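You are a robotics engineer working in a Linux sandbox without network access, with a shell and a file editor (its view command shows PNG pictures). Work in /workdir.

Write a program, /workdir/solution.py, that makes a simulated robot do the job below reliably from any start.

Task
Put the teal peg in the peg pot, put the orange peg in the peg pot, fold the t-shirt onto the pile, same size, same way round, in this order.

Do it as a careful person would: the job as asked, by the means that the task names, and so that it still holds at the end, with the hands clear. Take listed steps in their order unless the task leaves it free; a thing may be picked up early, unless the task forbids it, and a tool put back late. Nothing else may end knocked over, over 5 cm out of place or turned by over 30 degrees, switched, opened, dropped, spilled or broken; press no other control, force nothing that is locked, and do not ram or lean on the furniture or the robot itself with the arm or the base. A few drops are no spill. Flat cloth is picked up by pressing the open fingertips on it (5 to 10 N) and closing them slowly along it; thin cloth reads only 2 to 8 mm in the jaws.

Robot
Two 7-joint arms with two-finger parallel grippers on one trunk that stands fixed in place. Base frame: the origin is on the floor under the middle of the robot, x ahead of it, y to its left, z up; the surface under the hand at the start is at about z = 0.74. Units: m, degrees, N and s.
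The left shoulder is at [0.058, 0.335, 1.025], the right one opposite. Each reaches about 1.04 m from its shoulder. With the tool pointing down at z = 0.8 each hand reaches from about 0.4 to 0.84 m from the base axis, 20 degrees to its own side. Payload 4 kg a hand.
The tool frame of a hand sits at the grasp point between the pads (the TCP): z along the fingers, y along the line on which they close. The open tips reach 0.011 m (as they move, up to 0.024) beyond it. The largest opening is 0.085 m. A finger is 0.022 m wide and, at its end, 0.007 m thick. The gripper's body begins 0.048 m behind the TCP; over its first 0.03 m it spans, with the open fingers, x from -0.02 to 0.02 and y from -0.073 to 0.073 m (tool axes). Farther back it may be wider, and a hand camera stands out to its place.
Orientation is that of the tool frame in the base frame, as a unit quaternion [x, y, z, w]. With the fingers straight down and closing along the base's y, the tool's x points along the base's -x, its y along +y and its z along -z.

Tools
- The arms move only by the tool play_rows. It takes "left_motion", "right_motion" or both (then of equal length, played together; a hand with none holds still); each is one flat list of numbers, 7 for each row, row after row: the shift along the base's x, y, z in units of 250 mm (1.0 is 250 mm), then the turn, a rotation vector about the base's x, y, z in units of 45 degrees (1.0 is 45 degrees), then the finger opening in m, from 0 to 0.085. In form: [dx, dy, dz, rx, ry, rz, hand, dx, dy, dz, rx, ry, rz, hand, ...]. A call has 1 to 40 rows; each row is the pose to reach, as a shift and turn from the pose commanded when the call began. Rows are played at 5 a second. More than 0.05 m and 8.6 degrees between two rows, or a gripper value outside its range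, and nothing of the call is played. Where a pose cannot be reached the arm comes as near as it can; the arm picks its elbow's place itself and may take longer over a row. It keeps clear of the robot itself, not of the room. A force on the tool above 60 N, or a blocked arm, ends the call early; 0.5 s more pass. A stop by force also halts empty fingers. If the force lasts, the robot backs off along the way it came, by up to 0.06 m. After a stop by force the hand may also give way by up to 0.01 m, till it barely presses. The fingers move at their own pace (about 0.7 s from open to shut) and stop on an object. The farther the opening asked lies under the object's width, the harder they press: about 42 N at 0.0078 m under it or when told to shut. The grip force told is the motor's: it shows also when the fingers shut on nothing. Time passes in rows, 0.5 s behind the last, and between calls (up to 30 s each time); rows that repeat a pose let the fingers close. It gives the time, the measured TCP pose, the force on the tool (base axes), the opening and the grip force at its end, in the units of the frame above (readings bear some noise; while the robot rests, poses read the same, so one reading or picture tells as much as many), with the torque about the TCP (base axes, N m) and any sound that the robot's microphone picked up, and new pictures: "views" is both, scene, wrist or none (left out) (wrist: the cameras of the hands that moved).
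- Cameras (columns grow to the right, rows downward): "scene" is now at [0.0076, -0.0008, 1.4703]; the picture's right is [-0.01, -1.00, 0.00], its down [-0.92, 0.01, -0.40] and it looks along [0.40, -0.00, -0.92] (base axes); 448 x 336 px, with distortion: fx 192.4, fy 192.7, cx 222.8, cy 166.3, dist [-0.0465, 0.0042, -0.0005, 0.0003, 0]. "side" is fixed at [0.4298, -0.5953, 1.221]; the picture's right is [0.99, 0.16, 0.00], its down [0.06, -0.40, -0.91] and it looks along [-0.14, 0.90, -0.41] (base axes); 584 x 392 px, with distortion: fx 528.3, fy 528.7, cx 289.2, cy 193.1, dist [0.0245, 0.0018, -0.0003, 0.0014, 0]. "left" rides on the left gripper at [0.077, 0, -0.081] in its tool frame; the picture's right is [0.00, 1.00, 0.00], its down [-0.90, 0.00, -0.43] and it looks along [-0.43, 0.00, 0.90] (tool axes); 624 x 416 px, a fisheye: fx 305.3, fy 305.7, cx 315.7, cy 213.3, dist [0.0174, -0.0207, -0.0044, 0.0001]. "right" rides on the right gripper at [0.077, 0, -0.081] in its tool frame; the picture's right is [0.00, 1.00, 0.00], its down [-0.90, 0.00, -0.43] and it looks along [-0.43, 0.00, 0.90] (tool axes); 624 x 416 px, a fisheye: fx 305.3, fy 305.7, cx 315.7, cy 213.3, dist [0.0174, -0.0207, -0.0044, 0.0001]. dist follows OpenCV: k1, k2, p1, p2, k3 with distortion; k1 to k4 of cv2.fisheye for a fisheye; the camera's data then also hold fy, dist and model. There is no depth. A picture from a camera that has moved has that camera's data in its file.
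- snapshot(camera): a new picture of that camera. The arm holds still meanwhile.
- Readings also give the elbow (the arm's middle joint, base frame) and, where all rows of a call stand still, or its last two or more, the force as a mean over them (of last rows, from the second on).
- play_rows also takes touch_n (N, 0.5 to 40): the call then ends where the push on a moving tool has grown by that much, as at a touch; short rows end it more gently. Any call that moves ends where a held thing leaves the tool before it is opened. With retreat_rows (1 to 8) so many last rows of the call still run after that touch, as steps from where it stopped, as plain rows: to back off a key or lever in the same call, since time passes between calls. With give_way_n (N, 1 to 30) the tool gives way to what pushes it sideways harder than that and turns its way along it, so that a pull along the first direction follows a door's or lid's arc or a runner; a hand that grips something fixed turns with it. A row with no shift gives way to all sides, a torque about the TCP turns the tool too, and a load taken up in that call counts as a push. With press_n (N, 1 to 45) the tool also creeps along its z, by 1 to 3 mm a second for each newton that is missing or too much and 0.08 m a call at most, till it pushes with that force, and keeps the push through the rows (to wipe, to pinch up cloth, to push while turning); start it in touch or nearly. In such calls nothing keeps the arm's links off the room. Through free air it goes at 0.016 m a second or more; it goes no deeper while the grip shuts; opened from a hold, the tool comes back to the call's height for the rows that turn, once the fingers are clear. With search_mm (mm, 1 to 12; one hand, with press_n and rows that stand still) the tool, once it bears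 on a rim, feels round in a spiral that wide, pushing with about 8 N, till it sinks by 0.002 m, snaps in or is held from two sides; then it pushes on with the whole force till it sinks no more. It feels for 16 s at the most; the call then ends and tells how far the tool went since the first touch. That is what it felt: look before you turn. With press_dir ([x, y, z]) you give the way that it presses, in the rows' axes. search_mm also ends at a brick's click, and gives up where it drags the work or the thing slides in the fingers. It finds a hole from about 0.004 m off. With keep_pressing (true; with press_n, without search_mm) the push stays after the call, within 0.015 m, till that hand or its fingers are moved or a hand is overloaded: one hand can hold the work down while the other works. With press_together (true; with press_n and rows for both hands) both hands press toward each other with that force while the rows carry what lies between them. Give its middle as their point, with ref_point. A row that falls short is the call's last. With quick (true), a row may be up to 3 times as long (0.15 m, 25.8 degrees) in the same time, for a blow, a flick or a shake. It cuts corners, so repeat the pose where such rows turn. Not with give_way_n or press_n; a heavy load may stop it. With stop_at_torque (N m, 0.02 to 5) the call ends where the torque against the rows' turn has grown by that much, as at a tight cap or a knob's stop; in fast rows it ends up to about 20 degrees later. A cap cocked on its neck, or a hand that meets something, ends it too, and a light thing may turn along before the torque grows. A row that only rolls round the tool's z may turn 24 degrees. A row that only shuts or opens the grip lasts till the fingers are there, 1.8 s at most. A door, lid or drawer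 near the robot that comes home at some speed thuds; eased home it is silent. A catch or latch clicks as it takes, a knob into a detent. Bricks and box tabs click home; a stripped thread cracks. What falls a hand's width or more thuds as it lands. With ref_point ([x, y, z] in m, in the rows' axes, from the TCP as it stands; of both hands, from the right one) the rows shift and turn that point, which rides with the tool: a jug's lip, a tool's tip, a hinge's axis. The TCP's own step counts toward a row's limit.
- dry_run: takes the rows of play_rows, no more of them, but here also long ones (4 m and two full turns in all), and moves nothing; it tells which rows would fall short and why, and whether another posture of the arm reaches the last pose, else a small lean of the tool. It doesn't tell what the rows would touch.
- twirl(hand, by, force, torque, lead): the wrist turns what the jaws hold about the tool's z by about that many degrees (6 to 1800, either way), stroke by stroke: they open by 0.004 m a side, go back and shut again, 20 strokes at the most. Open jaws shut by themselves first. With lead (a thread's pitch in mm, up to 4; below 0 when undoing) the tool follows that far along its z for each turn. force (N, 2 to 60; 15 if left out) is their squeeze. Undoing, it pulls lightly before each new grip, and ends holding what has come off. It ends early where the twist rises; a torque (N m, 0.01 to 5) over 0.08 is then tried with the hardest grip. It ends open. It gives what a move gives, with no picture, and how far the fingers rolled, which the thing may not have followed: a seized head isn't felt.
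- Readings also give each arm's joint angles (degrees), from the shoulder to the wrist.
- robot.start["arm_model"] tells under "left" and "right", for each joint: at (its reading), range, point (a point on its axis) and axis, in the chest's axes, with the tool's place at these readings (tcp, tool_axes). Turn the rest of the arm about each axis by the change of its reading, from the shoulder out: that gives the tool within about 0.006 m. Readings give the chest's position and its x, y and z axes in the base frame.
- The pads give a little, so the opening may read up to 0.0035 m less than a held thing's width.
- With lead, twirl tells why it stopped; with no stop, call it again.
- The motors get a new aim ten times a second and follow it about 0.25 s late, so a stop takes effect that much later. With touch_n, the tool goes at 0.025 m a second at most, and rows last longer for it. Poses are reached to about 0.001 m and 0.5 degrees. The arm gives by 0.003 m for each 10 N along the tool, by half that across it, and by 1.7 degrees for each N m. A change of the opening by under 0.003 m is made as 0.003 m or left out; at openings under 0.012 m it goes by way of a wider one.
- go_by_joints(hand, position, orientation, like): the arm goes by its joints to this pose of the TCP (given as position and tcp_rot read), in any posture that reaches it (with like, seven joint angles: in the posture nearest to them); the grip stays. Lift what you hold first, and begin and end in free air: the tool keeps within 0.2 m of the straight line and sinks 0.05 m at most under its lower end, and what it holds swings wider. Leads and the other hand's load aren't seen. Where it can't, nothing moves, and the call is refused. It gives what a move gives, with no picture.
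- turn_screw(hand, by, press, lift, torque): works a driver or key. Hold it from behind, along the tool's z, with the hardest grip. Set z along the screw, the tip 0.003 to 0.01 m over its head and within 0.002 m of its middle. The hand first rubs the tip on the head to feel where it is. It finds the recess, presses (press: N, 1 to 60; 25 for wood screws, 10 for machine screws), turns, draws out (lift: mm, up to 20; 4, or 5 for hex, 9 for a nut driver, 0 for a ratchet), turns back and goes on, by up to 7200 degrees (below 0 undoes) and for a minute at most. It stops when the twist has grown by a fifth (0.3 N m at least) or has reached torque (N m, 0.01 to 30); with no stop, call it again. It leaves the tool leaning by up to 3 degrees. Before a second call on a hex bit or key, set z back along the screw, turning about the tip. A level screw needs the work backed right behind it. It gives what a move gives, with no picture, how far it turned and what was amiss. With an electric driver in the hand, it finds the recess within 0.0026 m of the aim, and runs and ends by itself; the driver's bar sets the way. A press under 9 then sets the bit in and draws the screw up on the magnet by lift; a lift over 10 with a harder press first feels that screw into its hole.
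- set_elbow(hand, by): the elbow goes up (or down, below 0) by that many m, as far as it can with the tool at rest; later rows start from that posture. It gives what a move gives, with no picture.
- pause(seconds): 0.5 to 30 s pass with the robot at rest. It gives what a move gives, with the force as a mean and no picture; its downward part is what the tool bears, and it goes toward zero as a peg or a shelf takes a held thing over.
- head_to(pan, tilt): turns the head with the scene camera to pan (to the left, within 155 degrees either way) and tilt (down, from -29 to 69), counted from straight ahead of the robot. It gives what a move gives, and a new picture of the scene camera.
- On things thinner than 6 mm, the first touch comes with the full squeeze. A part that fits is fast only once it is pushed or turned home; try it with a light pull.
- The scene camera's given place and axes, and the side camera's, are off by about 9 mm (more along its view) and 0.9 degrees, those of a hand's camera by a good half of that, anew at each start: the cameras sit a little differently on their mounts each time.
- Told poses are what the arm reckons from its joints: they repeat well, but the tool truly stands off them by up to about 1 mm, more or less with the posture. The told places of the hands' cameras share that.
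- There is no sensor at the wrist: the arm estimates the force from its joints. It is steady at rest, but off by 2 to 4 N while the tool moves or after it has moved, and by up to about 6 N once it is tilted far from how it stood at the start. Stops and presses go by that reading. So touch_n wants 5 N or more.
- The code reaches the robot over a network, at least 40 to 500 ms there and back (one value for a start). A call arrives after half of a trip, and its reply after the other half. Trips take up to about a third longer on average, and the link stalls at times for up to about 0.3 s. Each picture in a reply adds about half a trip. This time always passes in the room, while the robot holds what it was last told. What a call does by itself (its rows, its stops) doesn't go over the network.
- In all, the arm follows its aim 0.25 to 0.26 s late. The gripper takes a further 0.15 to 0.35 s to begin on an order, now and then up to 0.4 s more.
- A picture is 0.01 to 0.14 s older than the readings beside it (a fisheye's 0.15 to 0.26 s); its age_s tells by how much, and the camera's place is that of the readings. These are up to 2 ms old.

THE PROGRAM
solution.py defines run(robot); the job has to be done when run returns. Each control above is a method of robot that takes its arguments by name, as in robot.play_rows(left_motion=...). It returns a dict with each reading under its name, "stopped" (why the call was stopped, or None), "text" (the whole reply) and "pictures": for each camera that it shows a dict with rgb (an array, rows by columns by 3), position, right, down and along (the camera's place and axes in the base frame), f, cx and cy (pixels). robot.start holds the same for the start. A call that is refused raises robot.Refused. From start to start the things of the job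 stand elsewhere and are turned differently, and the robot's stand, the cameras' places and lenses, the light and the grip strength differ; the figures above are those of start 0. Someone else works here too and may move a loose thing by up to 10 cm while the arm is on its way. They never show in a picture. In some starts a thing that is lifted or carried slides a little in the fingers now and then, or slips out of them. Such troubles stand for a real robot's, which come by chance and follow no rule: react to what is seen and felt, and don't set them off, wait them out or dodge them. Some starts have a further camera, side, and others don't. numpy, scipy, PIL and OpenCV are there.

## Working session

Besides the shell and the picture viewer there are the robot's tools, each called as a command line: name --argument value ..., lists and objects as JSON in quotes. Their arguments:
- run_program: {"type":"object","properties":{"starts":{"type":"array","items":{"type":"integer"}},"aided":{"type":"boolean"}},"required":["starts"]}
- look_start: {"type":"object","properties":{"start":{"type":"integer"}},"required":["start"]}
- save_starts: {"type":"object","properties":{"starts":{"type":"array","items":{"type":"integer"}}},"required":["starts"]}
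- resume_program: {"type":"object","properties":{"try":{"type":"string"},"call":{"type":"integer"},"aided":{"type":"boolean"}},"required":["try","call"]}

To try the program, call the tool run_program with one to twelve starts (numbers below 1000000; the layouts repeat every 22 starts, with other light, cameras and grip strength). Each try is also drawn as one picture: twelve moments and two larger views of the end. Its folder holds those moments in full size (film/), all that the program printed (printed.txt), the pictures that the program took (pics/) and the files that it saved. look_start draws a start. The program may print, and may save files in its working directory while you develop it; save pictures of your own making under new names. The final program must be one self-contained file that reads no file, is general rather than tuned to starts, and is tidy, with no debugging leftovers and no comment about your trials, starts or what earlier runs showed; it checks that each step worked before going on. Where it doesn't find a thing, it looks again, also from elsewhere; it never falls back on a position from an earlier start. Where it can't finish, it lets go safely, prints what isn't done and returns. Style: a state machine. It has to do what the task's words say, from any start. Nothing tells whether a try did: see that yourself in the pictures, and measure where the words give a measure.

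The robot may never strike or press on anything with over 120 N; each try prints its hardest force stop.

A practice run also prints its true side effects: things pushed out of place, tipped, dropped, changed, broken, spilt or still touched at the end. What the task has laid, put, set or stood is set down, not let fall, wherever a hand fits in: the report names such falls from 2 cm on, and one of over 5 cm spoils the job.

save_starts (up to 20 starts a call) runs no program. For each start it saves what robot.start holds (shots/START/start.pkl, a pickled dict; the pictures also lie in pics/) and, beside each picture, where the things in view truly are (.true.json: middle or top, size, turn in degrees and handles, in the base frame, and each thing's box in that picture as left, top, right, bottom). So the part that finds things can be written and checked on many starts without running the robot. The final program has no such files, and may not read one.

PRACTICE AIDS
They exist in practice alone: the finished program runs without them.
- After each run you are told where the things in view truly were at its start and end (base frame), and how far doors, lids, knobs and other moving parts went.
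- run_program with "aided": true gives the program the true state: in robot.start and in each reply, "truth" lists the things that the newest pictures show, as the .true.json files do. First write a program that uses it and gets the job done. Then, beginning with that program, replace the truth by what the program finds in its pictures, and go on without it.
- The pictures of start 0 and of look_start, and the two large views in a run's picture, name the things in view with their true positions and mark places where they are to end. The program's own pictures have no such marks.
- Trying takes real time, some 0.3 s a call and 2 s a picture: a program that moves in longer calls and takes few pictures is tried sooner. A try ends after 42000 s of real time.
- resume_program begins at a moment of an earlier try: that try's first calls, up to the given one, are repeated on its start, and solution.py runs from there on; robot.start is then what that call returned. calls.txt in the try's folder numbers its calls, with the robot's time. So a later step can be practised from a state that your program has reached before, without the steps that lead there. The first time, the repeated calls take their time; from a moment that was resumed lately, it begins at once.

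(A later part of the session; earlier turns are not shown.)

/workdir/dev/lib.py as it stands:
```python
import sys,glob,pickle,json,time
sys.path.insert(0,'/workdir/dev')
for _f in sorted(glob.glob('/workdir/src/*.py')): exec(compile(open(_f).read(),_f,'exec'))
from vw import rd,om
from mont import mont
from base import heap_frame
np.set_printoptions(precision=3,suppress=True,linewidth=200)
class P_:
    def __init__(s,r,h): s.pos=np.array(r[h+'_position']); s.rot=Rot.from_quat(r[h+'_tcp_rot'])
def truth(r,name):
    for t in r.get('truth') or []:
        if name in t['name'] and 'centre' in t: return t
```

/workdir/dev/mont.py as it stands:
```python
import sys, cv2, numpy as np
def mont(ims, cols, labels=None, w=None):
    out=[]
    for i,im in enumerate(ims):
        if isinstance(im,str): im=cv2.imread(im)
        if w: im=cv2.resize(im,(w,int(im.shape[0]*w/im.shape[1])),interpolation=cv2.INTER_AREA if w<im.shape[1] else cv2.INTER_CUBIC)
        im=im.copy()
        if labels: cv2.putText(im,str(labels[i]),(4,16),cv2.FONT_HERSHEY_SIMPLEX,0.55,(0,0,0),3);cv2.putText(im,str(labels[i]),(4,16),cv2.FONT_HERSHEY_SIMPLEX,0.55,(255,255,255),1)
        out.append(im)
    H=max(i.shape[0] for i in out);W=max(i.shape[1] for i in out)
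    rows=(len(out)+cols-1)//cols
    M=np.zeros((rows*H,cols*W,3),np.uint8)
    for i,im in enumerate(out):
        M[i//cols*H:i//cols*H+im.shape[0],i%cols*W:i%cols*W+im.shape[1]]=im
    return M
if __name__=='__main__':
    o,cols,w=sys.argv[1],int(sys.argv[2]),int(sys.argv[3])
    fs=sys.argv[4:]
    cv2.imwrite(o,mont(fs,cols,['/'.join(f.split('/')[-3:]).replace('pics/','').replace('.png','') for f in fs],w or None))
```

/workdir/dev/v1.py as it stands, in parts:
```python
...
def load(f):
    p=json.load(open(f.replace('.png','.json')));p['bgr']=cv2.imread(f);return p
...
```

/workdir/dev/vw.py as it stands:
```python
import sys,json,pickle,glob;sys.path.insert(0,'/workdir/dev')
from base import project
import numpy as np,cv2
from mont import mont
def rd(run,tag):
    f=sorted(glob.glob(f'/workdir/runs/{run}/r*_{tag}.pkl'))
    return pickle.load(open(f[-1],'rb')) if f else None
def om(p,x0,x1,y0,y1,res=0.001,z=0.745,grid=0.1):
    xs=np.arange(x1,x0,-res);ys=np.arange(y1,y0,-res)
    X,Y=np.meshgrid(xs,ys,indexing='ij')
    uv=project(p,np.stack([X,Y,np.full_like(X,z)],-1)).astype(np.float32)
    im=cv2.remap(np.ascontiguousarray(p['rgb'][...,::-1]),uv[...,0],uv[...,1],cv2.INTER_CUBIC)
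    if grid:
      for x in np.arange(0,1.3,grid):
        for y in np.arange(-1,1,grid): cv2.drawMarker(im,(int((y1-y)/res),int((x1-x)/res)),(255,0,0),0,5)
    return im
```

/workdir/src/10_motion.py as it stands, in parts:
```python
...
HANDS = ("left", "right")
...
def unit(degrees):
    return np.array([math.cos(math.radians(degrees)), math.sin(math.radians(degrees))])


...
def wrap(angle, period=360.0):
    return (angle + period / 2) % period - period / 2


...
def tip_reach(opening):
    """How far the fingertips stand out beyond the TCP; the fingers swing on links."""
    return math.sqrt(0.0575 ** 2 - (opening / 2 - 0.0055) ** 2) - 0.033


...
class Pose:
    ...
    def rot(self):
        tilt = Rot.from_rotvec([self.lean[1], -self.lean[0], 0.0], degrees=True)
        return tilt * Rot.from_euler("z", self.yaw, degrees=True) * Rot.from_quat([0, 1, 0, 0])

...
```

View /workdir/tmp/a.png

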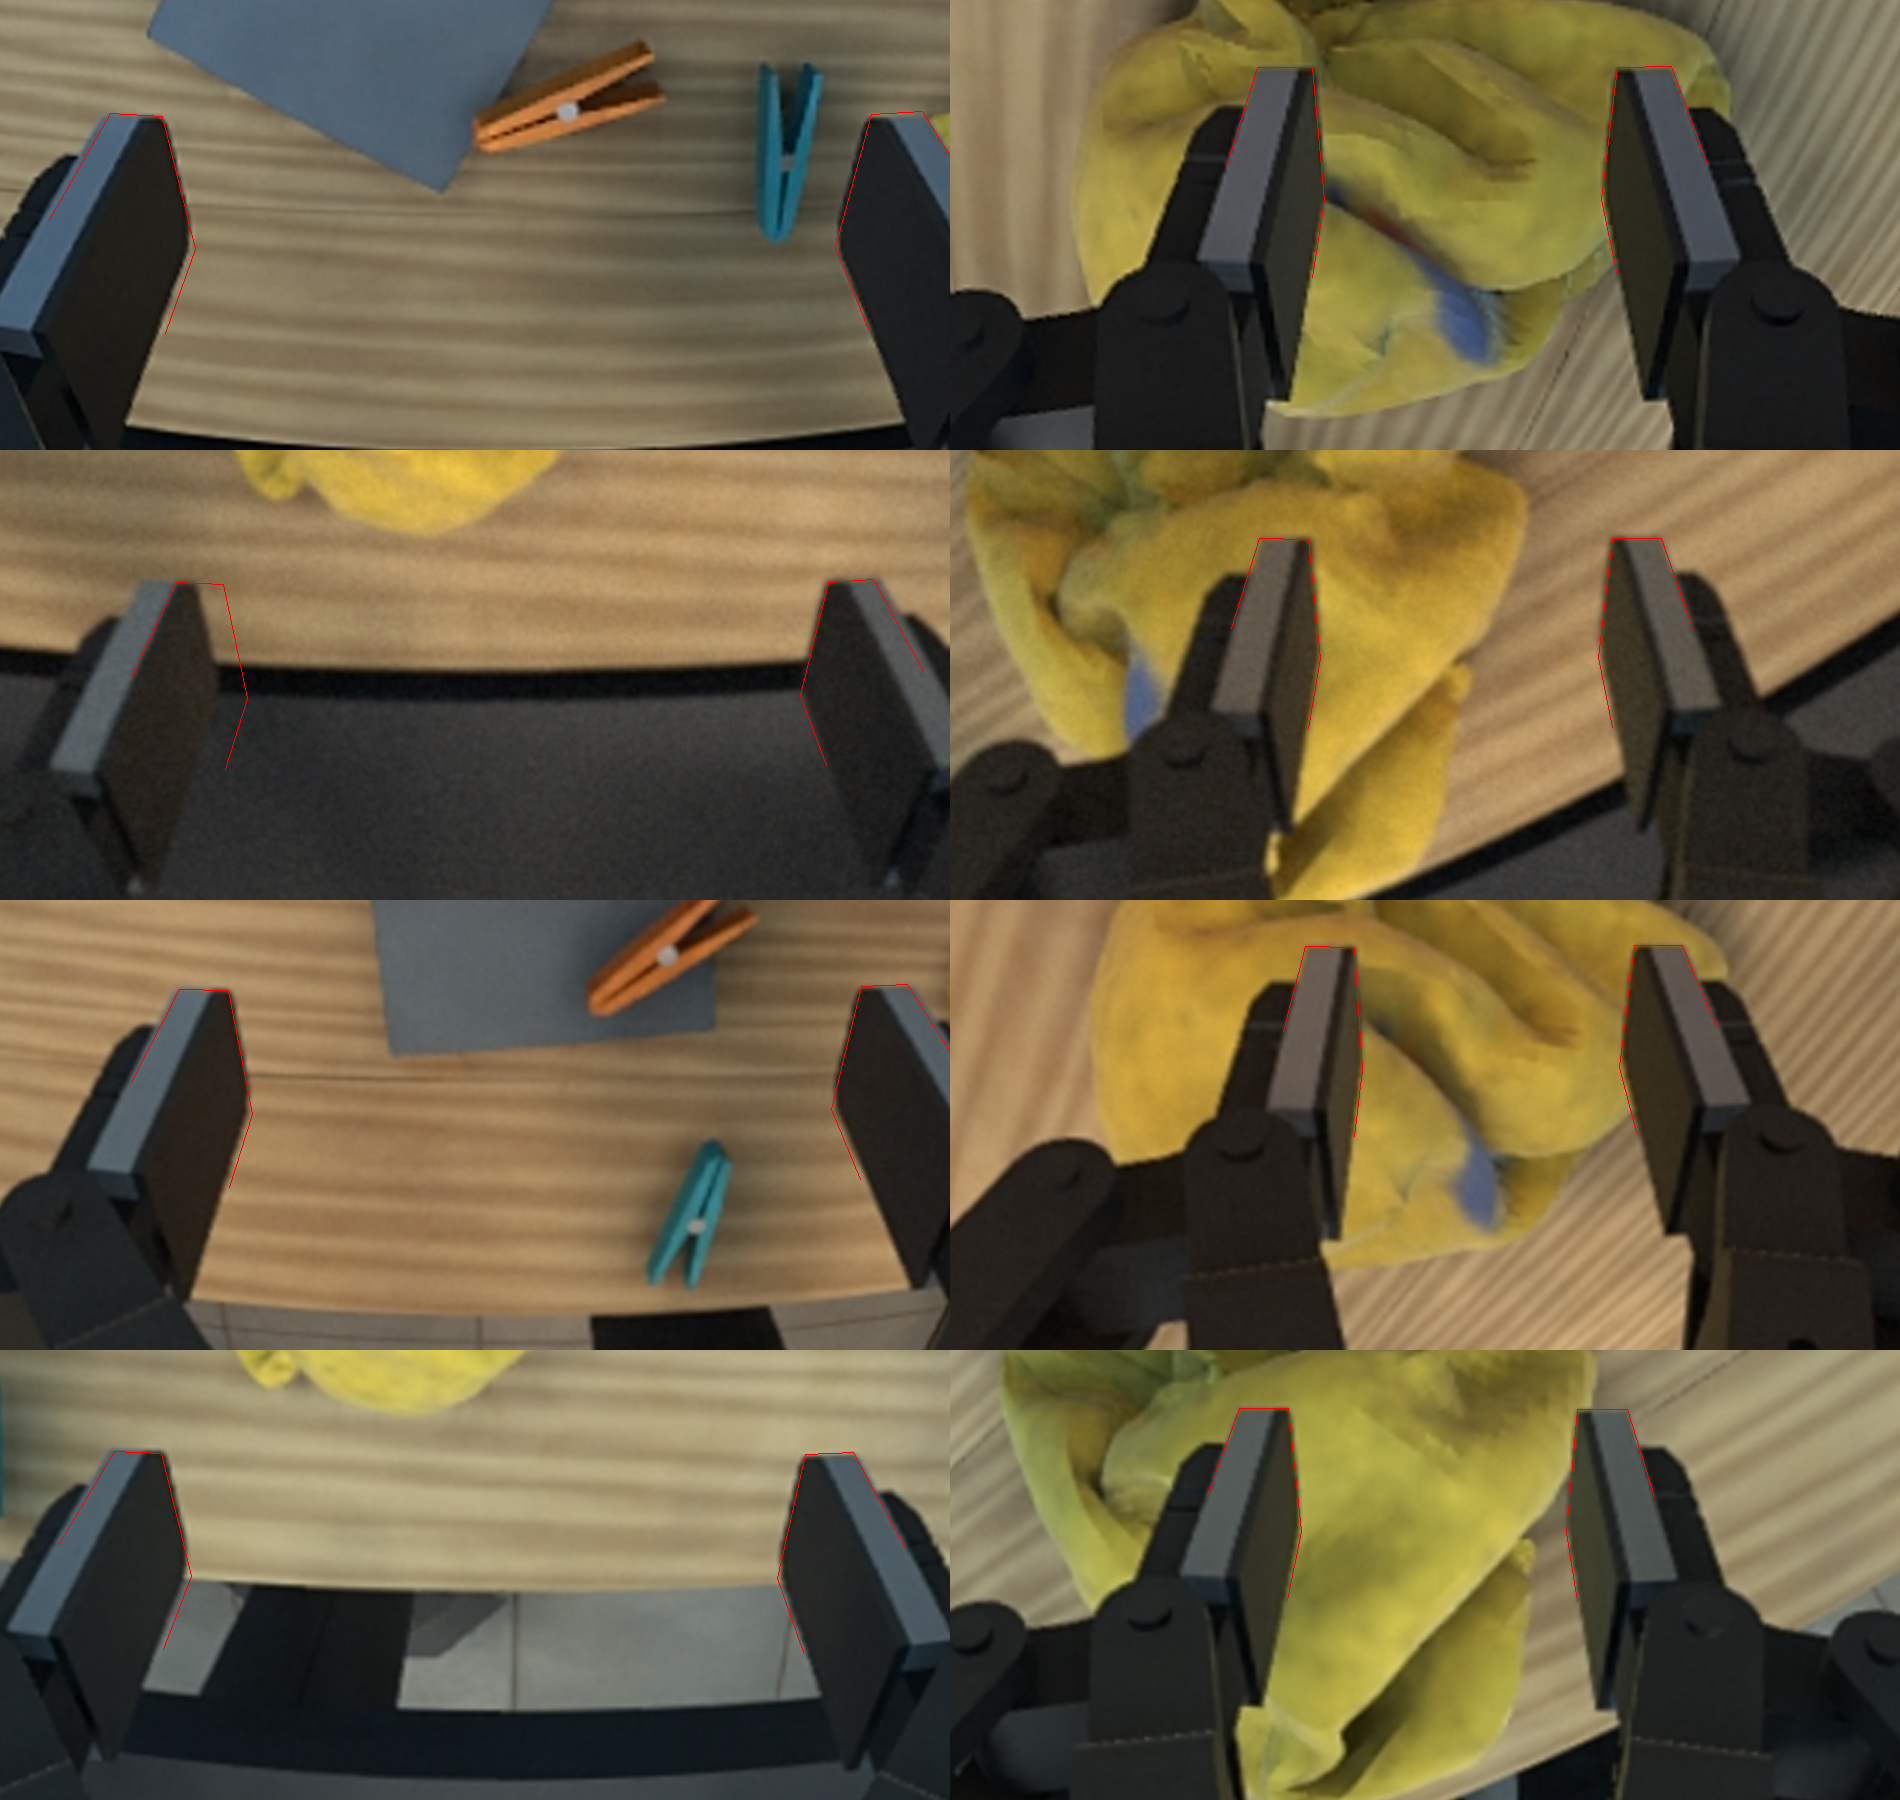

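```bash
cd /workdir && cat > src/20_vision.py <<'E'


# ---------------------------------------------------------------- pictures

TABLE = 0.74
WOOD_TINT = np.array([0.14, -0.26])
FINGER_WIDTH, FINGER_THICKNESS = 0.022, 0.007

# Colours by log(red / green) and log(blue / green), both counted from the table's wood.
COLOURS = {
    "wood": lambda r, b: (abs(r) < 0.075) & (abs(b) < 0.09),
    "yellow": lambda r, b: (b < -0.24) & (r > -0.2) & (r < 0.06 - 0.2 * b),
    "orange": lambda r, b: (b < -0.14) & (r > 0.08 - 0.25 * b) & (r < 0.32 - 0.6 * b),
    "red": lambda r, b: (r > 0.3) & (b > 0.1),
    "teal": lambda r, b: (r < -0.5) & (b > 0.12) & (b < 0.2 - 0.25 * r),
    "blue": lambda r, b: (r < -0.3) & (b > 0.42) & (r > -0.9),
    "green": lambda r, b: (r < -0.35) & (b < 0.1),
}


@dataclass(frozen=True, eq=False)
class Frame:
    """Level axes: `ahead` points along the angle and `left` a quarter turn further."""
    origin: np.ndarray
    angle: float

    @property
    def ahead(self):
        return unit(self.angle)

    @property
    def left(self):
        return unit(self.angle + 90)

    def point(self, ahead, left):
        return self.origin + np.multiply.outer(ahead, self.ahead) + np.multiply.outer(left, self.left)

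    def local(self, points):
        return (np.asarray(points) - self.origin) @ np.array([self.ahead, self.left]).T


@dataclass(frozen=True, eq=False)
class Box:
    """A level rectangle, whose length lies along its frame."""
    frame: Frame
    length: float
    width: float

    @property
    def centre(self):
        return self.frame.origin

    def distance(self, points):
        """How far points lie outside it; below zero for those inside."""
        beyond = abs(self.frame.local(points)) - [self.length / 2, self.width / 2]
        return np.linalg.norm(np.maximum(beyond, 0), axis=-1) + np.minimum(beyond.max(axis=-1), 0)


class Outline:
    """The closed border of a patch in the base frame, as evenly spaced points."""
    SPACING = 0.001

    def __init__(self, points, hidden):
        ring = np.vstack([points, points[:1]])
        way = np.concatenate([[0], np.cumsum(np.linalg.norm(np.diff(ring, axis=0), axis=1))])
        steps = np.arange(0, way[-1], self.SPACING)
        self.points = np.stack([np.interp(steps, way, ring[:, k]) for k in (0, 1)], -1)
        self.hidden = np.interp(steps, way[:-1], hidden) > 0.5
        self.polygon = self.points.astype(np.float32)
        moments = cv2.moments(self.polygon * 1000)
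        self.area = moments["m00"] / 1e6
        self.centre = np.array([moments["m10"], moments["m01"]]) / max(moments["m00"], 1e-9) / 1000

    def holds(self, point):
        return cv2.pointPolygonTest(self.polygon, (float(point[0]), float(point[1])), False) > 0

    def box(self, angle):
        """The box around it that lies along angle."""
        frame = Frame(self.centre, angle)
        local = frame.local(self.points)
        low, high = local.min(axis=0), local.max(axis=0)
        return Box(Frame(frame.point(*(low + high) / 2), angle), *(high - low))

    def tightest_box(self):
        angle = cv2.minAreaRect(self.polygon)[2]
        return max(self.box(angle), self.box(angle + 90), key=lambda box: box.length)

    def long_axis(self):
        moments = cv2.moments(cv2.convexHull(self.polygon * 1000))
        return math.degrees(math.atan2(2 * moments["mu11"], moments["mu20"] - moments["mu02"])) / 2


class Photo:
    """A picture and its camera, whose place is corrected by `offset` (in the picture's axes)."""

    def __init__(self, picture, offset=np.zeros(3)):
        self.data = picture
        self.axes = np.array([picture["right"], picture["down"], picture["along"]], float)
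        self.position = np.array(picture["position"]) + offset @ self.axes
        self.rgb = cv2.GaussianBlur(picture["rgb"].astype(np.float32), (0, 0), 0.7)
        logs = np.log(self.rgb + 4)
        tint = logs[..., [0, 2]] - logs[..., [1]]
        wood = WOOD_TINT
        for spread in (0.14, 0.08, 0.05):
            near = (np.linalg.norm(tint - wood, axis=-1) < spread) & (self.rgb[..., 1] > 70)
            if near.sum() > 500:
                wood = np.median(tint[near], axis=0)
        self.tint = np.moveaxis(tint - wood, -1, 0)
        self.lit = self.rgb.max(axis=-1) > 48

    def project(self, points):
        """The pixels at which points of the base frame show."""
        x, y, z = np.moveaxis((np.asarray(points, float) - self.position) @ self.axes.T, -1, 0)
        k = self.data["dist"]
        if self.data["model"] == "fisheye":
            radius = np.hypot(x, y) + 1e-12
            angle = np.minimum(np.arctan2(radius, z), 1.5)
            scale = angle * np.polyval([*k[::-1], 1], angle ** 2) / radius
            u, v = x * scale, y * scale
        else:
            x, y = x / np.maximum(z, 1e-3), y / np.maximum(z, 1e-3)
            square = np.minimum(x * x + y * y, 4.0)
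            scale = np.polyval([k[4], k[1], k[0], 1], square)
            u = x * scale + 2 * k[2] * x * y + k[3] * (square + 2 * x * x)
            v = y * scale + 2 * k[3] * x * y + k[2] * (square + 2 * y * y)
        return np.stack([self.data["f"] * u + self.data["cx"], self.data["fy"] * v + self.data["cy"]], -1)

    def ground(self, pixels, height):
        """Where the lines of sight through pixels meet the level plane at that height."""
        data = self.data
        lens = np.array([[data["f"], 0, data["cx"]], [0, data["fy"], data["cy"]], [0, 0, 1]], float)
        undistort = cv2.fisheye.undistortPoints if data["model"] == "fisheye" else cv2.undistortPoints
        flat = undistort(np.asarray(pixels, float).reshape(-1, 1, 2), lens, np.array(data["dist"], float))[:, 0]
        rays = np.column_stack([np.clip(flat, -10, 10), np.ones(len(flat))]) @ self.axes
        return self.position[:2] + rays[:, :2] * ((height - self.position[2]) / np.minimum(rays[:, 2:], -0.2))

    def mask(self, *colours):
        return self.lit & np.any([COLOURS[colour](*self.tint) for colour in colours], axis=0)

    def outlines(self, mask, height, join=3, trim=3):
        """The patches of a mask laid on a level plane, the largest first."""
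        mask = cv2.morphologyEx(mask.astype(np.uint8), cv2.MORPH_CLOSE, disc(join))
        mask = cv2.morphologyEx(mask, cv2.MORPH_OPEN, disc(trim))
        gloom = cv2.morphologyEx((self.rgb.max(axis=-1) < 62).astype(np.uint8), cv2.MORPH_OPEN, disc(7))
        blind = cv2.dilate(gloom, disc(11), borderType=cv2.BORDER_CONSTANT, borderValue=1)
        fine = cv2.resize(mask * 255, None, fx=3, fy=3, interpolation=cv2.INTER_LINEAR) > 100
        found = []
        for border in cv2.findContours(fine.astype(np.uint8), cv2.RETR_EXTERNAL, cv2.CHAIN_APPROX_NONE)[0]:
            if len(border) >= 24:
                columns, rows = border[:, 0].T
                pixels = ndimage.gaussian_filter1d((border[:, 0] - 1) / 3, 2, axis=0, mode="wrap")
                found.append(Outline(self.ground(pixels, height), blind[rows // 3, columns // 3]))
        return sorted(found, key=lambda outline: -outline.area)


def disc(size):
    return cv2.getStructuringElement(cv2.MORPH_ELLIPSE, (size, size))


def mount_offset(picture, pose, opening):
    """How far a hand's camera sits from its told place, judged by the fingertips that it shows.

    Also gives how clearly the faintest edge of the fingertips stands out from what lies behind.
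    """
    photo = Photo(picture)
    tip, front = tip_reach(opening), FINGER_WIDTH / 2
    edges = []
    for side in (1, -1):
        inner, outer = side * opening / 2, side * (opening / 2 + FINGER_THICKNESS)
        corners = np.array([[front, outer, tip - 0.008], [front, outer, tip], [front, inner, tip],
                            [-front, inner, tip], [-front, inner, tip - 0.015]])[::side]
        edges += [np.linspace(a, b, 8)[1:-1] for a, b in zip(corners, corners[1:])]
    points = pose.pos + pose.rot.apply(np.concatenate(edges)).reshape(len(edges), -1, 3)
    along = np.diff(photo.project(points[:, [0, -1]]), axis=1)
    outward = along[..., ::-1] * [-1, 1] / np.linalg.norm(along, axis=-1, keepdims=True)
    light = np.log(photo.rgb[..., 0] + 30)

    def contrast(offsets, gap):
        pixels = photo.project(points - (offsets @ photo.axes)[..., None, None, :])
        outside, inside = (ndimage.map_coordinates(light, np.moveaxis((pixels + s * outward)[..., ::-1], -1, 0),
                                                   order=1, mode="nearest") for s in (gap, -gap))
        return np.clip(outside - inside, -0.4, 0.6).mean(axis=-1)

    best = np.zeros(3)
    for span, count, gap in ((0.016, 33, 3.0), (0.002, 11, 2.0), (0.0006, 7, 1.2)):
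        steps = np.linspace(-span, span, count)
        offsets = best + np.stack(np.meshgrid(steps, steps, steps), -1).reshape(-1, 3)
        best = offsets[contrast(offsets, gap).mean(axis=-1).argmax()]
    return best, contrast(best, 3.0).min()
E
cat > tmp/cal.py <<'E'
exec(open('/workdir/dev/lib.py').read())
for n in (0,2,6,7,8,9,13,19,24,28,29,30):
  for h in HANDS:
    out=[]
    for tag in('sv3','sv4','teal_above','sleeve_above','lay2'):
        r=rd(f'006_start{n}',tag)
        if h not in r['pictures']: continue
        p=r['pictures'][h];t=time.time()
        o,sc=mount_offset(p,P_(r,h),r[h+'_gripper_width']);out.append(f'{(o*1000).round(1)} {sc:.2f}'.ljust(24))
    print(n,h[0],*out)
E
python3 tmp/cal.py
```

```text
0 l [-2.6  1.   9.2] 0.14    [-2.6 -5.2  4.8] 0.02    [-2.4 -0.2  9.8] 0.44    [-2.4 -1.   9. ] 0.26    [-2.  -0.4  9.4] -0.40  
0 r [ -4.6  -5.6 -10.6] 0.01 [-2.6 -4.6 -3.8] 0.01    [-1.8 -4.4 -4. ] 0.37    [-2.  -3.8 -3.4] 0.17   
2 l [-6.8  1.8 -4.4] 0.37    [-7.6 -4.2 -8.4] 0.03    [ -5.    0.4 -17.2] -0.17 [-7.   0.8 -4.6] 0.39    [-7.2  1.  -3.6] 0.36   
2 r [ 2.   0.  -3.6] 0.38    [ 2.2 -0.4 -3. ] 0.53    [ 2.  0. -3.] 0.35       [ 2.4  0.2 -3.2] 0.60   
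6 l [ 1.8  0.4 -2.8] 0.42    [-0.2 -1.6 -8.6] -0.25   [ 1.8 -0.2 -2.2] 0.42    [ 1.8 -0.4 -3. ] 0.27    [ 1.6 -0.2 -2.4] 0.24   
6 r [-1.2  2.8 -3.8] 0.49    [-1.4  2.6 -3.4] 0.54    [-1.   2.6 -3.8] 0.33    [-1.   2.8 -3.6] 0.20   
7 l [-4.2 -3.4  4.4] 0.40    [-4.4 -9.8  0.6] 0.02    [-4.  -4.2  4. ] 0.16    [-3.8 -3.4  4.4] 0.42    [ 13.2  -2.2 -13.4] -0.01
7 r [-3. -1. 11.] 0.28       [-2.6 -1.6 11. ] 0.47    [-2.8 -1.8 11.2] 0.39    [-2.6 -2.2 10.8] 0.11   
8 l [ 3.4 -1.2  1.4] 0.28    [ 3.4 -8.4 -1.6] -0.05   [ 3.4 -2.2  1.8] 0.36    [ 3.  -2.   1.6] 0.32    [ 2.8 -1.6  2. ] 0.37   
8 r [ 2.8 -1.4 13.6] -0.19   [ 2.2 -1.2 14.4] 0.32    [ 3.  -1.4 14.6] 0.42    [  3.2 -11.6   5.6] -0.11
9 l [-7.4 -6.  -2.8] 0.44    [-7.6 -3.8 -4.2] -0.21   [-7.2 -6.4 -3. ] 0.35    [-7.6 -6.6 -3. ] 0.41    [16.2 -1.  -5. ] 0.02   
9 r [-3.8 -1.4 -3. ] 0.44    [-3.8 -1.4 -2.8] 0.48    [-3.6 -2.  -3. ] 0.39    [-3.8  1.2 -3.6] -0.13  
13 l [ 0.8 -3.4  3.4] 0.33    [-1.6 -5.6 -1.2] -0.28   [ 0.8 -4.2  3.8] 0.09    [ 0.4 -3.6  4. ] 0.44    [15.8  0.4  3.6] 0.01   
13 r [-1.   1.4  3.4] 0.33    [-0.6  2.   4.2] 0.45    [-0.6  1.6  3.8] 0.42    [ -3.2   0.6 -10.2] -0.08
19 l [-0.6  0.4  1.8] 0.40    [ -7.  -15.2  -3.2] -0.03 [0.  0.  1.2] 0.39       [0.  0.2 2.4] 0.45       [-0.2  0.2  1.8] 0.52   
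19 r [-2.6 -6.   2.4] 0.10    [-2.2 -6.   2.8] 0.52    [-2.4 -6.2  3.4] 0.39    [-2.6 -6.8  2.8] 0.50   
24 l [ 1.2 -1.8  8.6] 0.38    [ -6.8 -14.  -10. ] 0.06 [  5.6  -5.8 -15.4] 0.03 [ 0.8 -1.6  8.8] 0.38    [  1.8  -6.  -16.2] -0.00
24 r [0.4 3.8 0.2] 0.25       [0.4 3.6 0. ] 0.26       [0.4 3.  0.4] 0.32       [0.4 3.4 0.2] -0.35     
28 l [ 2.6  5.  -3. ] 0.45    [ 3.2  7.8 -4. ] 0.02    [ 2.6  4.6 -3.4] 0.15    [ 2.6  4.  -3.4] 0.33    [  5.6   3.2 -17.4] -0.01
28 r [-1.2 -9.4  4.2] 0.45    [-1.2 -9.4  4. ] 0.56    [-1.  -9.6  4. ] 0.41    [ -1.2 -10.2   3.6] 0.02
29 l [ 0.4 -2.2  3.8] 0.31    [-1.6 -4.2 -1.8] -0.25   [ 0.8 -2.4  3.6] 0.34    [ 0.2 -2.6  3. ] 0.14    [ 0.  -2.6  3.8] 0.28   
29 r [ 5.  -5.2 -0.4] 0.44    [ 5.  -5.4 -0.4] 0.49    [ 5.4 -5.6 -1.2] 0.07    [ 5.6 -5.4  1.2] 0.31   
30 l [ 1.8 -2.6  1.4] 0.34    [ 2.2 -8.8 -3. ] -0.13   [ 1.8 -2.8  0.8] 0.27    [ 2.4 -2.4  2.4] 0.45    [ 2.2 -2.8  1. ] 0.39   
30 r [-1.6 -5.  -5.2] 0.03    [-1.6 -4.6 -5. ] 0.59    [-2.2 -4.8 -4.2] 0.27    [-2.4 -4.6 -4.4] 0.40   
```

```bash
cd /workdir && cat > tmp/acc.py <<'E'
exec(open('/workdir/dev/lib.py').read())
E={}
def add(k,v): E.setdefault(k,[]).append(v)
for n in (0,2,6,7,8,9,13,19,24,28,29,30):
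  R={f.split('/')[-1][4:-4]:pickle.load(open(f,'rb')) for f in sorted(glob.glob(f'/workdir/runs/006_start{n}/r*.pkl'))}
  off={}
  for h in HANDS:
    c=[mount_offset(R[t]['pictures'][h],P_(R[t],h),R[t][h+'_gripper_width']) for t in('sv3','sleeve_above','sv4')];off[h]=max(c,key=lambda x:x[1])[0]
  if n==6: print([(t,truth(r,'orange') and truth(r,'orange')['centre'],r.get('time_s'),r['left_position']) for t,r in R.items()][:12])
  for cal in(0,1):
    for tag,h in(('sv3','left'),('sv2','left'),('teal_above','left'),('orange_above','left')):
        r=R[tag];ph=Photo(r['pictures'][h],off[h]*cal)
        for col in('teal','orange'):
            t=truth(r,col)
            if not t or ('above' in tag and col not in tag): continue
            o=[o for o in ph.outlines(ph.mask(col),TABLE+0.013,join=7) if np.linalg.norm(o.centre-t['centre'][:2])<0.04]
            if not o: print('miss',n,tag,col);continue
            b=o[0].box(o[0].long_axis())
            if o[0].hidden.any(): continue
            add((cal,'peg',tag[-5:]),[*Frame(np.array(t['centre'][:2]),t['yaw']).local(b.centre)*1000,wrap(b.frame.angle-t['yaw'],180),b.length*1000,b.width*1000])
    r=R['sv3'];ph=Photo(r['pictures']['left'],off['left']*cal);t=truth(r,'peg pot');o=ph.outlines(ph.mask('red'),0.786)[0];b=o.tightest_box()
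    add((cal,'pot'),[*(b.centre-t['centre'][:2])*1000,wrap(b.frame.angle-t['yaw'],180),b.length*1000,b.width*1000])
    r=R['sv4'];ph=Photo(r['pictures']['right'],off['right']*cal);t=truth(r,'blue');o=ph.outlines(ph.mask('blue'),0.782)[0];b=o.tightest_box()
    if t and not o.hidden.any(): add((cal,'pile'),[*Frame(np.array(t['centre'][:2]),t['yaw']+90).local(b.centre)*1000,wrap(b.frame.angle-t['yaw']-90,180),b.length*1000,b.width*1000])
for k in sorted(E): v=np.array(E[k]);print(k,len(v),'mean',v.mean(0).round(1),'sd',v.std(0).round(1),'max',abs(v-v.mean(0)).max(0).round(1))
E
python3 tmp/acc.py; python3 - <<'E'
exec(open('/workdir/dev/lib.py').read())
for n in range(22):
    T={t['name']:t for m in (n,n+22) for f in glob.glob(f'/workdir/shots/{m}/pics/*.true.json') for t in json.load(open(f))['things'] if 'centre' in t}
    if 'peg pot' not in T: print(n,'-');continue
    p=T['peg pot'];B=Box(Frame(np.array(p['centre'][:2]),p['yaw']),.12,.10);out=[]
    for k,o in(('teal peg','orange peg'),('orange peg','teal peg')):
        if k not in T or o not in T: continue
        t=T[k];F=Frame(np.array(t['centre'][:2]),t['yaw']);O=Box(Frame(np.array(T[o]['centre'][:2]),T[o]['yaw']),.076,.022)
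        pts=np.array([F.point(a,l) for a in(-.011,0,.011) for l in(-.036,-.02,.02,.036)])
        out.append(f"{k[:4]} z{t['centre'][2]} tilt{t['tilt']} pot {B.distance(pts).min():.3f} other {O.distance(pts).min():.3f}")
    print(n,*out)
E
```

```text
[('start', [0.261, 0.206, 0.748], 0.0, [0.4494, 0.3071, 1.1129]), ('sv1', [0.261, 0.206, 0.748], 5.5, [0.4203, 0.2256, 1.0598]), ('sv2', [0.261, 0.206, 0.748], 7.8, [0.4196, 0.2244, 1.0602]), ('sv3', [0.261, 0.206, 0.748], 10.4, [0.4304, 0.2218, 0.9997]), ('sv4', [0.261, 0.206, 0.748], 13.8, [0.3498, 0.4997, 1.0498]), ('head', [0.261, 0.206, 0.748], 16.9, [0.3499, 0.4995, 1.0498]), ('teal_above', [0.261, 0.206, 0.748], 44.4, [0.4032, 0.1757, 0.8927]), ('teal_over_pot', [0.261, 0.206, 0.748], 50.4, [0.5085, 0.2026, 0.8612]), ('teal_left', [0.261, 0.206, 0.748], 55.5, [0.5078, 0.2026, 0.8826]), ('orange_above', [0.261, 0.206, 0.748], 58.8, [0.2611, 0.206, 0.8869]), ('orange_over_pot', [0.29, 0.297, 0.748], 65.7, [0.5117, 0.2423, 0.8615]), ('orange_left', [0.29, 0.297, 0.748], 70.6, [0.5117, 0.2426, 0.8826])]
(0, 'peg', 'above') 7 mean [-1.3  0.   0.  77.7 22.6] sd [3.  4.7 0.3 2.7 1. ] max [6.3 7.4 0.5 4.9 2.2]
(0, 'peg', 'sv2') 18 mean [ 2.1  0.5 -0.1 70.4 24.8] sd [ 6.6  3.8  4.  13.2  3.4] max [19.5  8.5 15.1 37.8  8.7]
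(0, 'peg', 'sv3') 16 mean [ 1.4 -0.8  0.5 77.7 27.7] sd [5.2 4.8 1.6 2.8 2.8] max [14.1 10.6  2.9  6.6  4.9]
(0, 'pile') 10 mean [ -0.9   0.3   1.3 218.  179.6] sd [4.8 3.5 0.7 3.1 2.5] max [8.2 6.6 1.2 7.6 5.3]
(0, 'pot') 12 mean [  1.7  -0.6  -0.2 122.1 101.9] sd [2.7 3.9 0.6 1.6 1.1] max [4.4 7.1 1.2 2.6 1.8]
(1, 'peg', 'above') 7 mean [-0.9 -0.7  0.  77.4 22.5] sd [0.9 0.7 0.3 1.6 0.9] max [1.6 1.5 0.5 2.9 1.7]
(1, 'peg', 'sv2') 18 mean [ 0.5  0.2 -0.1 70.  24.7] sd [ 6.2  2.6  4.  13.3  3.4] max [17.9  5.8 15.1 38.   8.8]
(1, 'peg', 'sv3') 16 mean [-0.1 -0.1  0.5 77.1 27.5] sd [4.9 3.  1.6 2.8 2.9] max [10.3  5.4  2.9  7.3  4.9]
(1, 'pile') 10 mean [  0.6   1.4   1.3 217.2 178.9] sd [1.5 1.4 0.7 1.  0.3] max [2.7 3.2 1.3 1.5 0.6]
(1, 'pot') 12 mean [  2.5   0.1  -0.2 121.3 101.2] sd [2.1 1.2 0.6 0.3 0.5] max [5.2 1.9 1.3 0.9 0.8]
0 teal z0.748 tilt0 pot 0.107 other 0.023 oran z0.752 tilt6 pot 0.044 other 0.059
1 teal z0.753 tilt7 pot 0.131 other 0.094 oran z0.748 tilt0 pot 0.115 other 0.128
2 teal z0.748 tilt0 pot 0.205 other 0.082 oran z0.754 tilt0 pot 0.056 other 0.058
3 teal z0.754 tilt9 pot 0.082 other 0.025 oran z0.754 tilt0 pot 0.015 other 0.039
4 teal z0.753 tilt8 pot 0.119 other 0.052 oran z0.754 tilt0 pot 0.015 other 0.024
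5 teal z0.748 tilt0 pot 0.151 other 0.068 oran z0.754 tilt0 pot 0.026 other 0.074
6 teal z0.754 tilt0 pot 0.036 other 0.107 oran z0.748 tilt0 pot 0.159 other 0.071
7 teal z0.752 tilt6 pot 0.130 other 0.053 oran z0.754 tilt8 pot 0.053 other 0.034
8 teal z0.754 tilt0 pot 0.100 other 0.037 oran z0.754 tilt0 pot 0.015 other 0.020
9 teal z0.754 tilt0 pot 0.052 other 0.077 oran z0.748 tilt0 pot 0.193 other 0.079
10 teal z0.748 tilt0 pot 0.164 other 0.056 oran z0.754 tilt0 pot 0.060 other 0.106
11 teal z0.748 tilt0 pot 0.178 other 0.091 oran z0.752 tilt6 pot 0.029 other 0.065
12 teal z0.751 tilt18 pot 0.127 other 0.048 oran z0.753 tilt8 pot 0.031 other 0.044
13 teal z0.748 tilt0 pot 0.189 other 0.110 oran z0.754 tilt9 pot 0.021 other 0.076
14 teal z0.753 tilt10 pot 0.092 other 0.036 oran z0.754 tilt0 pot 0.009 other 0.022
15 teal z0.752 tilt6 pot 0.034 other 0.028 oran z0.754 tilt0 pot 0.009 other 0.049
16 teal z0.754 tilt0 pot 0.101 other 0.106 oran z0.748 tilt0 pot 0.115 other 0.109
17 teal z0.752 tilt5 pot 0.081 other 0.060 oran z0.754 tilt0 pot 0.004 other 0.076
18 teal z0.751 tilt19 pot 0.021 other 0.045 oran z0.754 tilt0 pot 0.084 other 0.009
19 teal z0.753 tilt11 pot 0.091 other 0.044 oran z0.748 tilt0 pot 0.196 other 0.059
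20 teal z0.754 tilt0 pot 0.043 other 0.076 oran z0.748 tilt0 pot 0.171 other 0.067
21 -
```

```bash
cd /workdir && cat > tmp/o.py <<'E'
exec(open('/workdir/dev/lib.py').read())
ims=[];L=[]
for n,tag in((19,'lay1'),(24,'lay1'),(30,'lay1'),(9,'lay1'),(19,'lay2'),(24,'lay2')):
  R={f.split('/')[-1][4:-4]:pickle.load(open(f,'rb')) for f in sorted(glob.glob(f'/workdir/runs/006_start{n}/r*.pkl'))}
  r=R[tag];s=truth(r,'yellow');cy=s['neck'][1];cx=s['neck'][0]-0.1 if tag=='lay1' else s['neck'][0]+.21
  half=[]
  for h in HANDS:
    c=[mount_offset(R[t]['pictures'][h],P_(R[t],h),R[t][h+'_gripper_width']) for t in('sv3','sleeve_above','sv4')];o=max(c,key=lambda x:x[1])[0]
    p=dict(r['pictures'][h]);p['position']=Photo(p,o).position
    half.append(om(p,cx-.25,cx+.25,cy-.26,cy+.26,res=0.00085,grid=0.05,z=0.744))
  im=half[0].copy();W=im.shape[1];im[:,W//2:]=half[1][:,W//2:]
  px=lambda q:(int((cy+.26-q[1])/.00085),int((cx+.25-q[0])/.00085))
  for q in s['own_corners']+[s['neck']]: cv2.circle(im,px(q),4,(255,0,0),2)
  if tag=='lay1':
    for h in HANDS: cv2.drawMarker(im,px(R['shoulder_above'][h+'_position']),(0,0,255),0,12,2)
  ims.append(im);L.append(f'{n} {tag} neck {s["neck"]}')
cv2.imwrite('/workdir/tmp/a.png',mont(ims,3,L))
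E
python3 tmp/o.py
```

```text
(no output)
```

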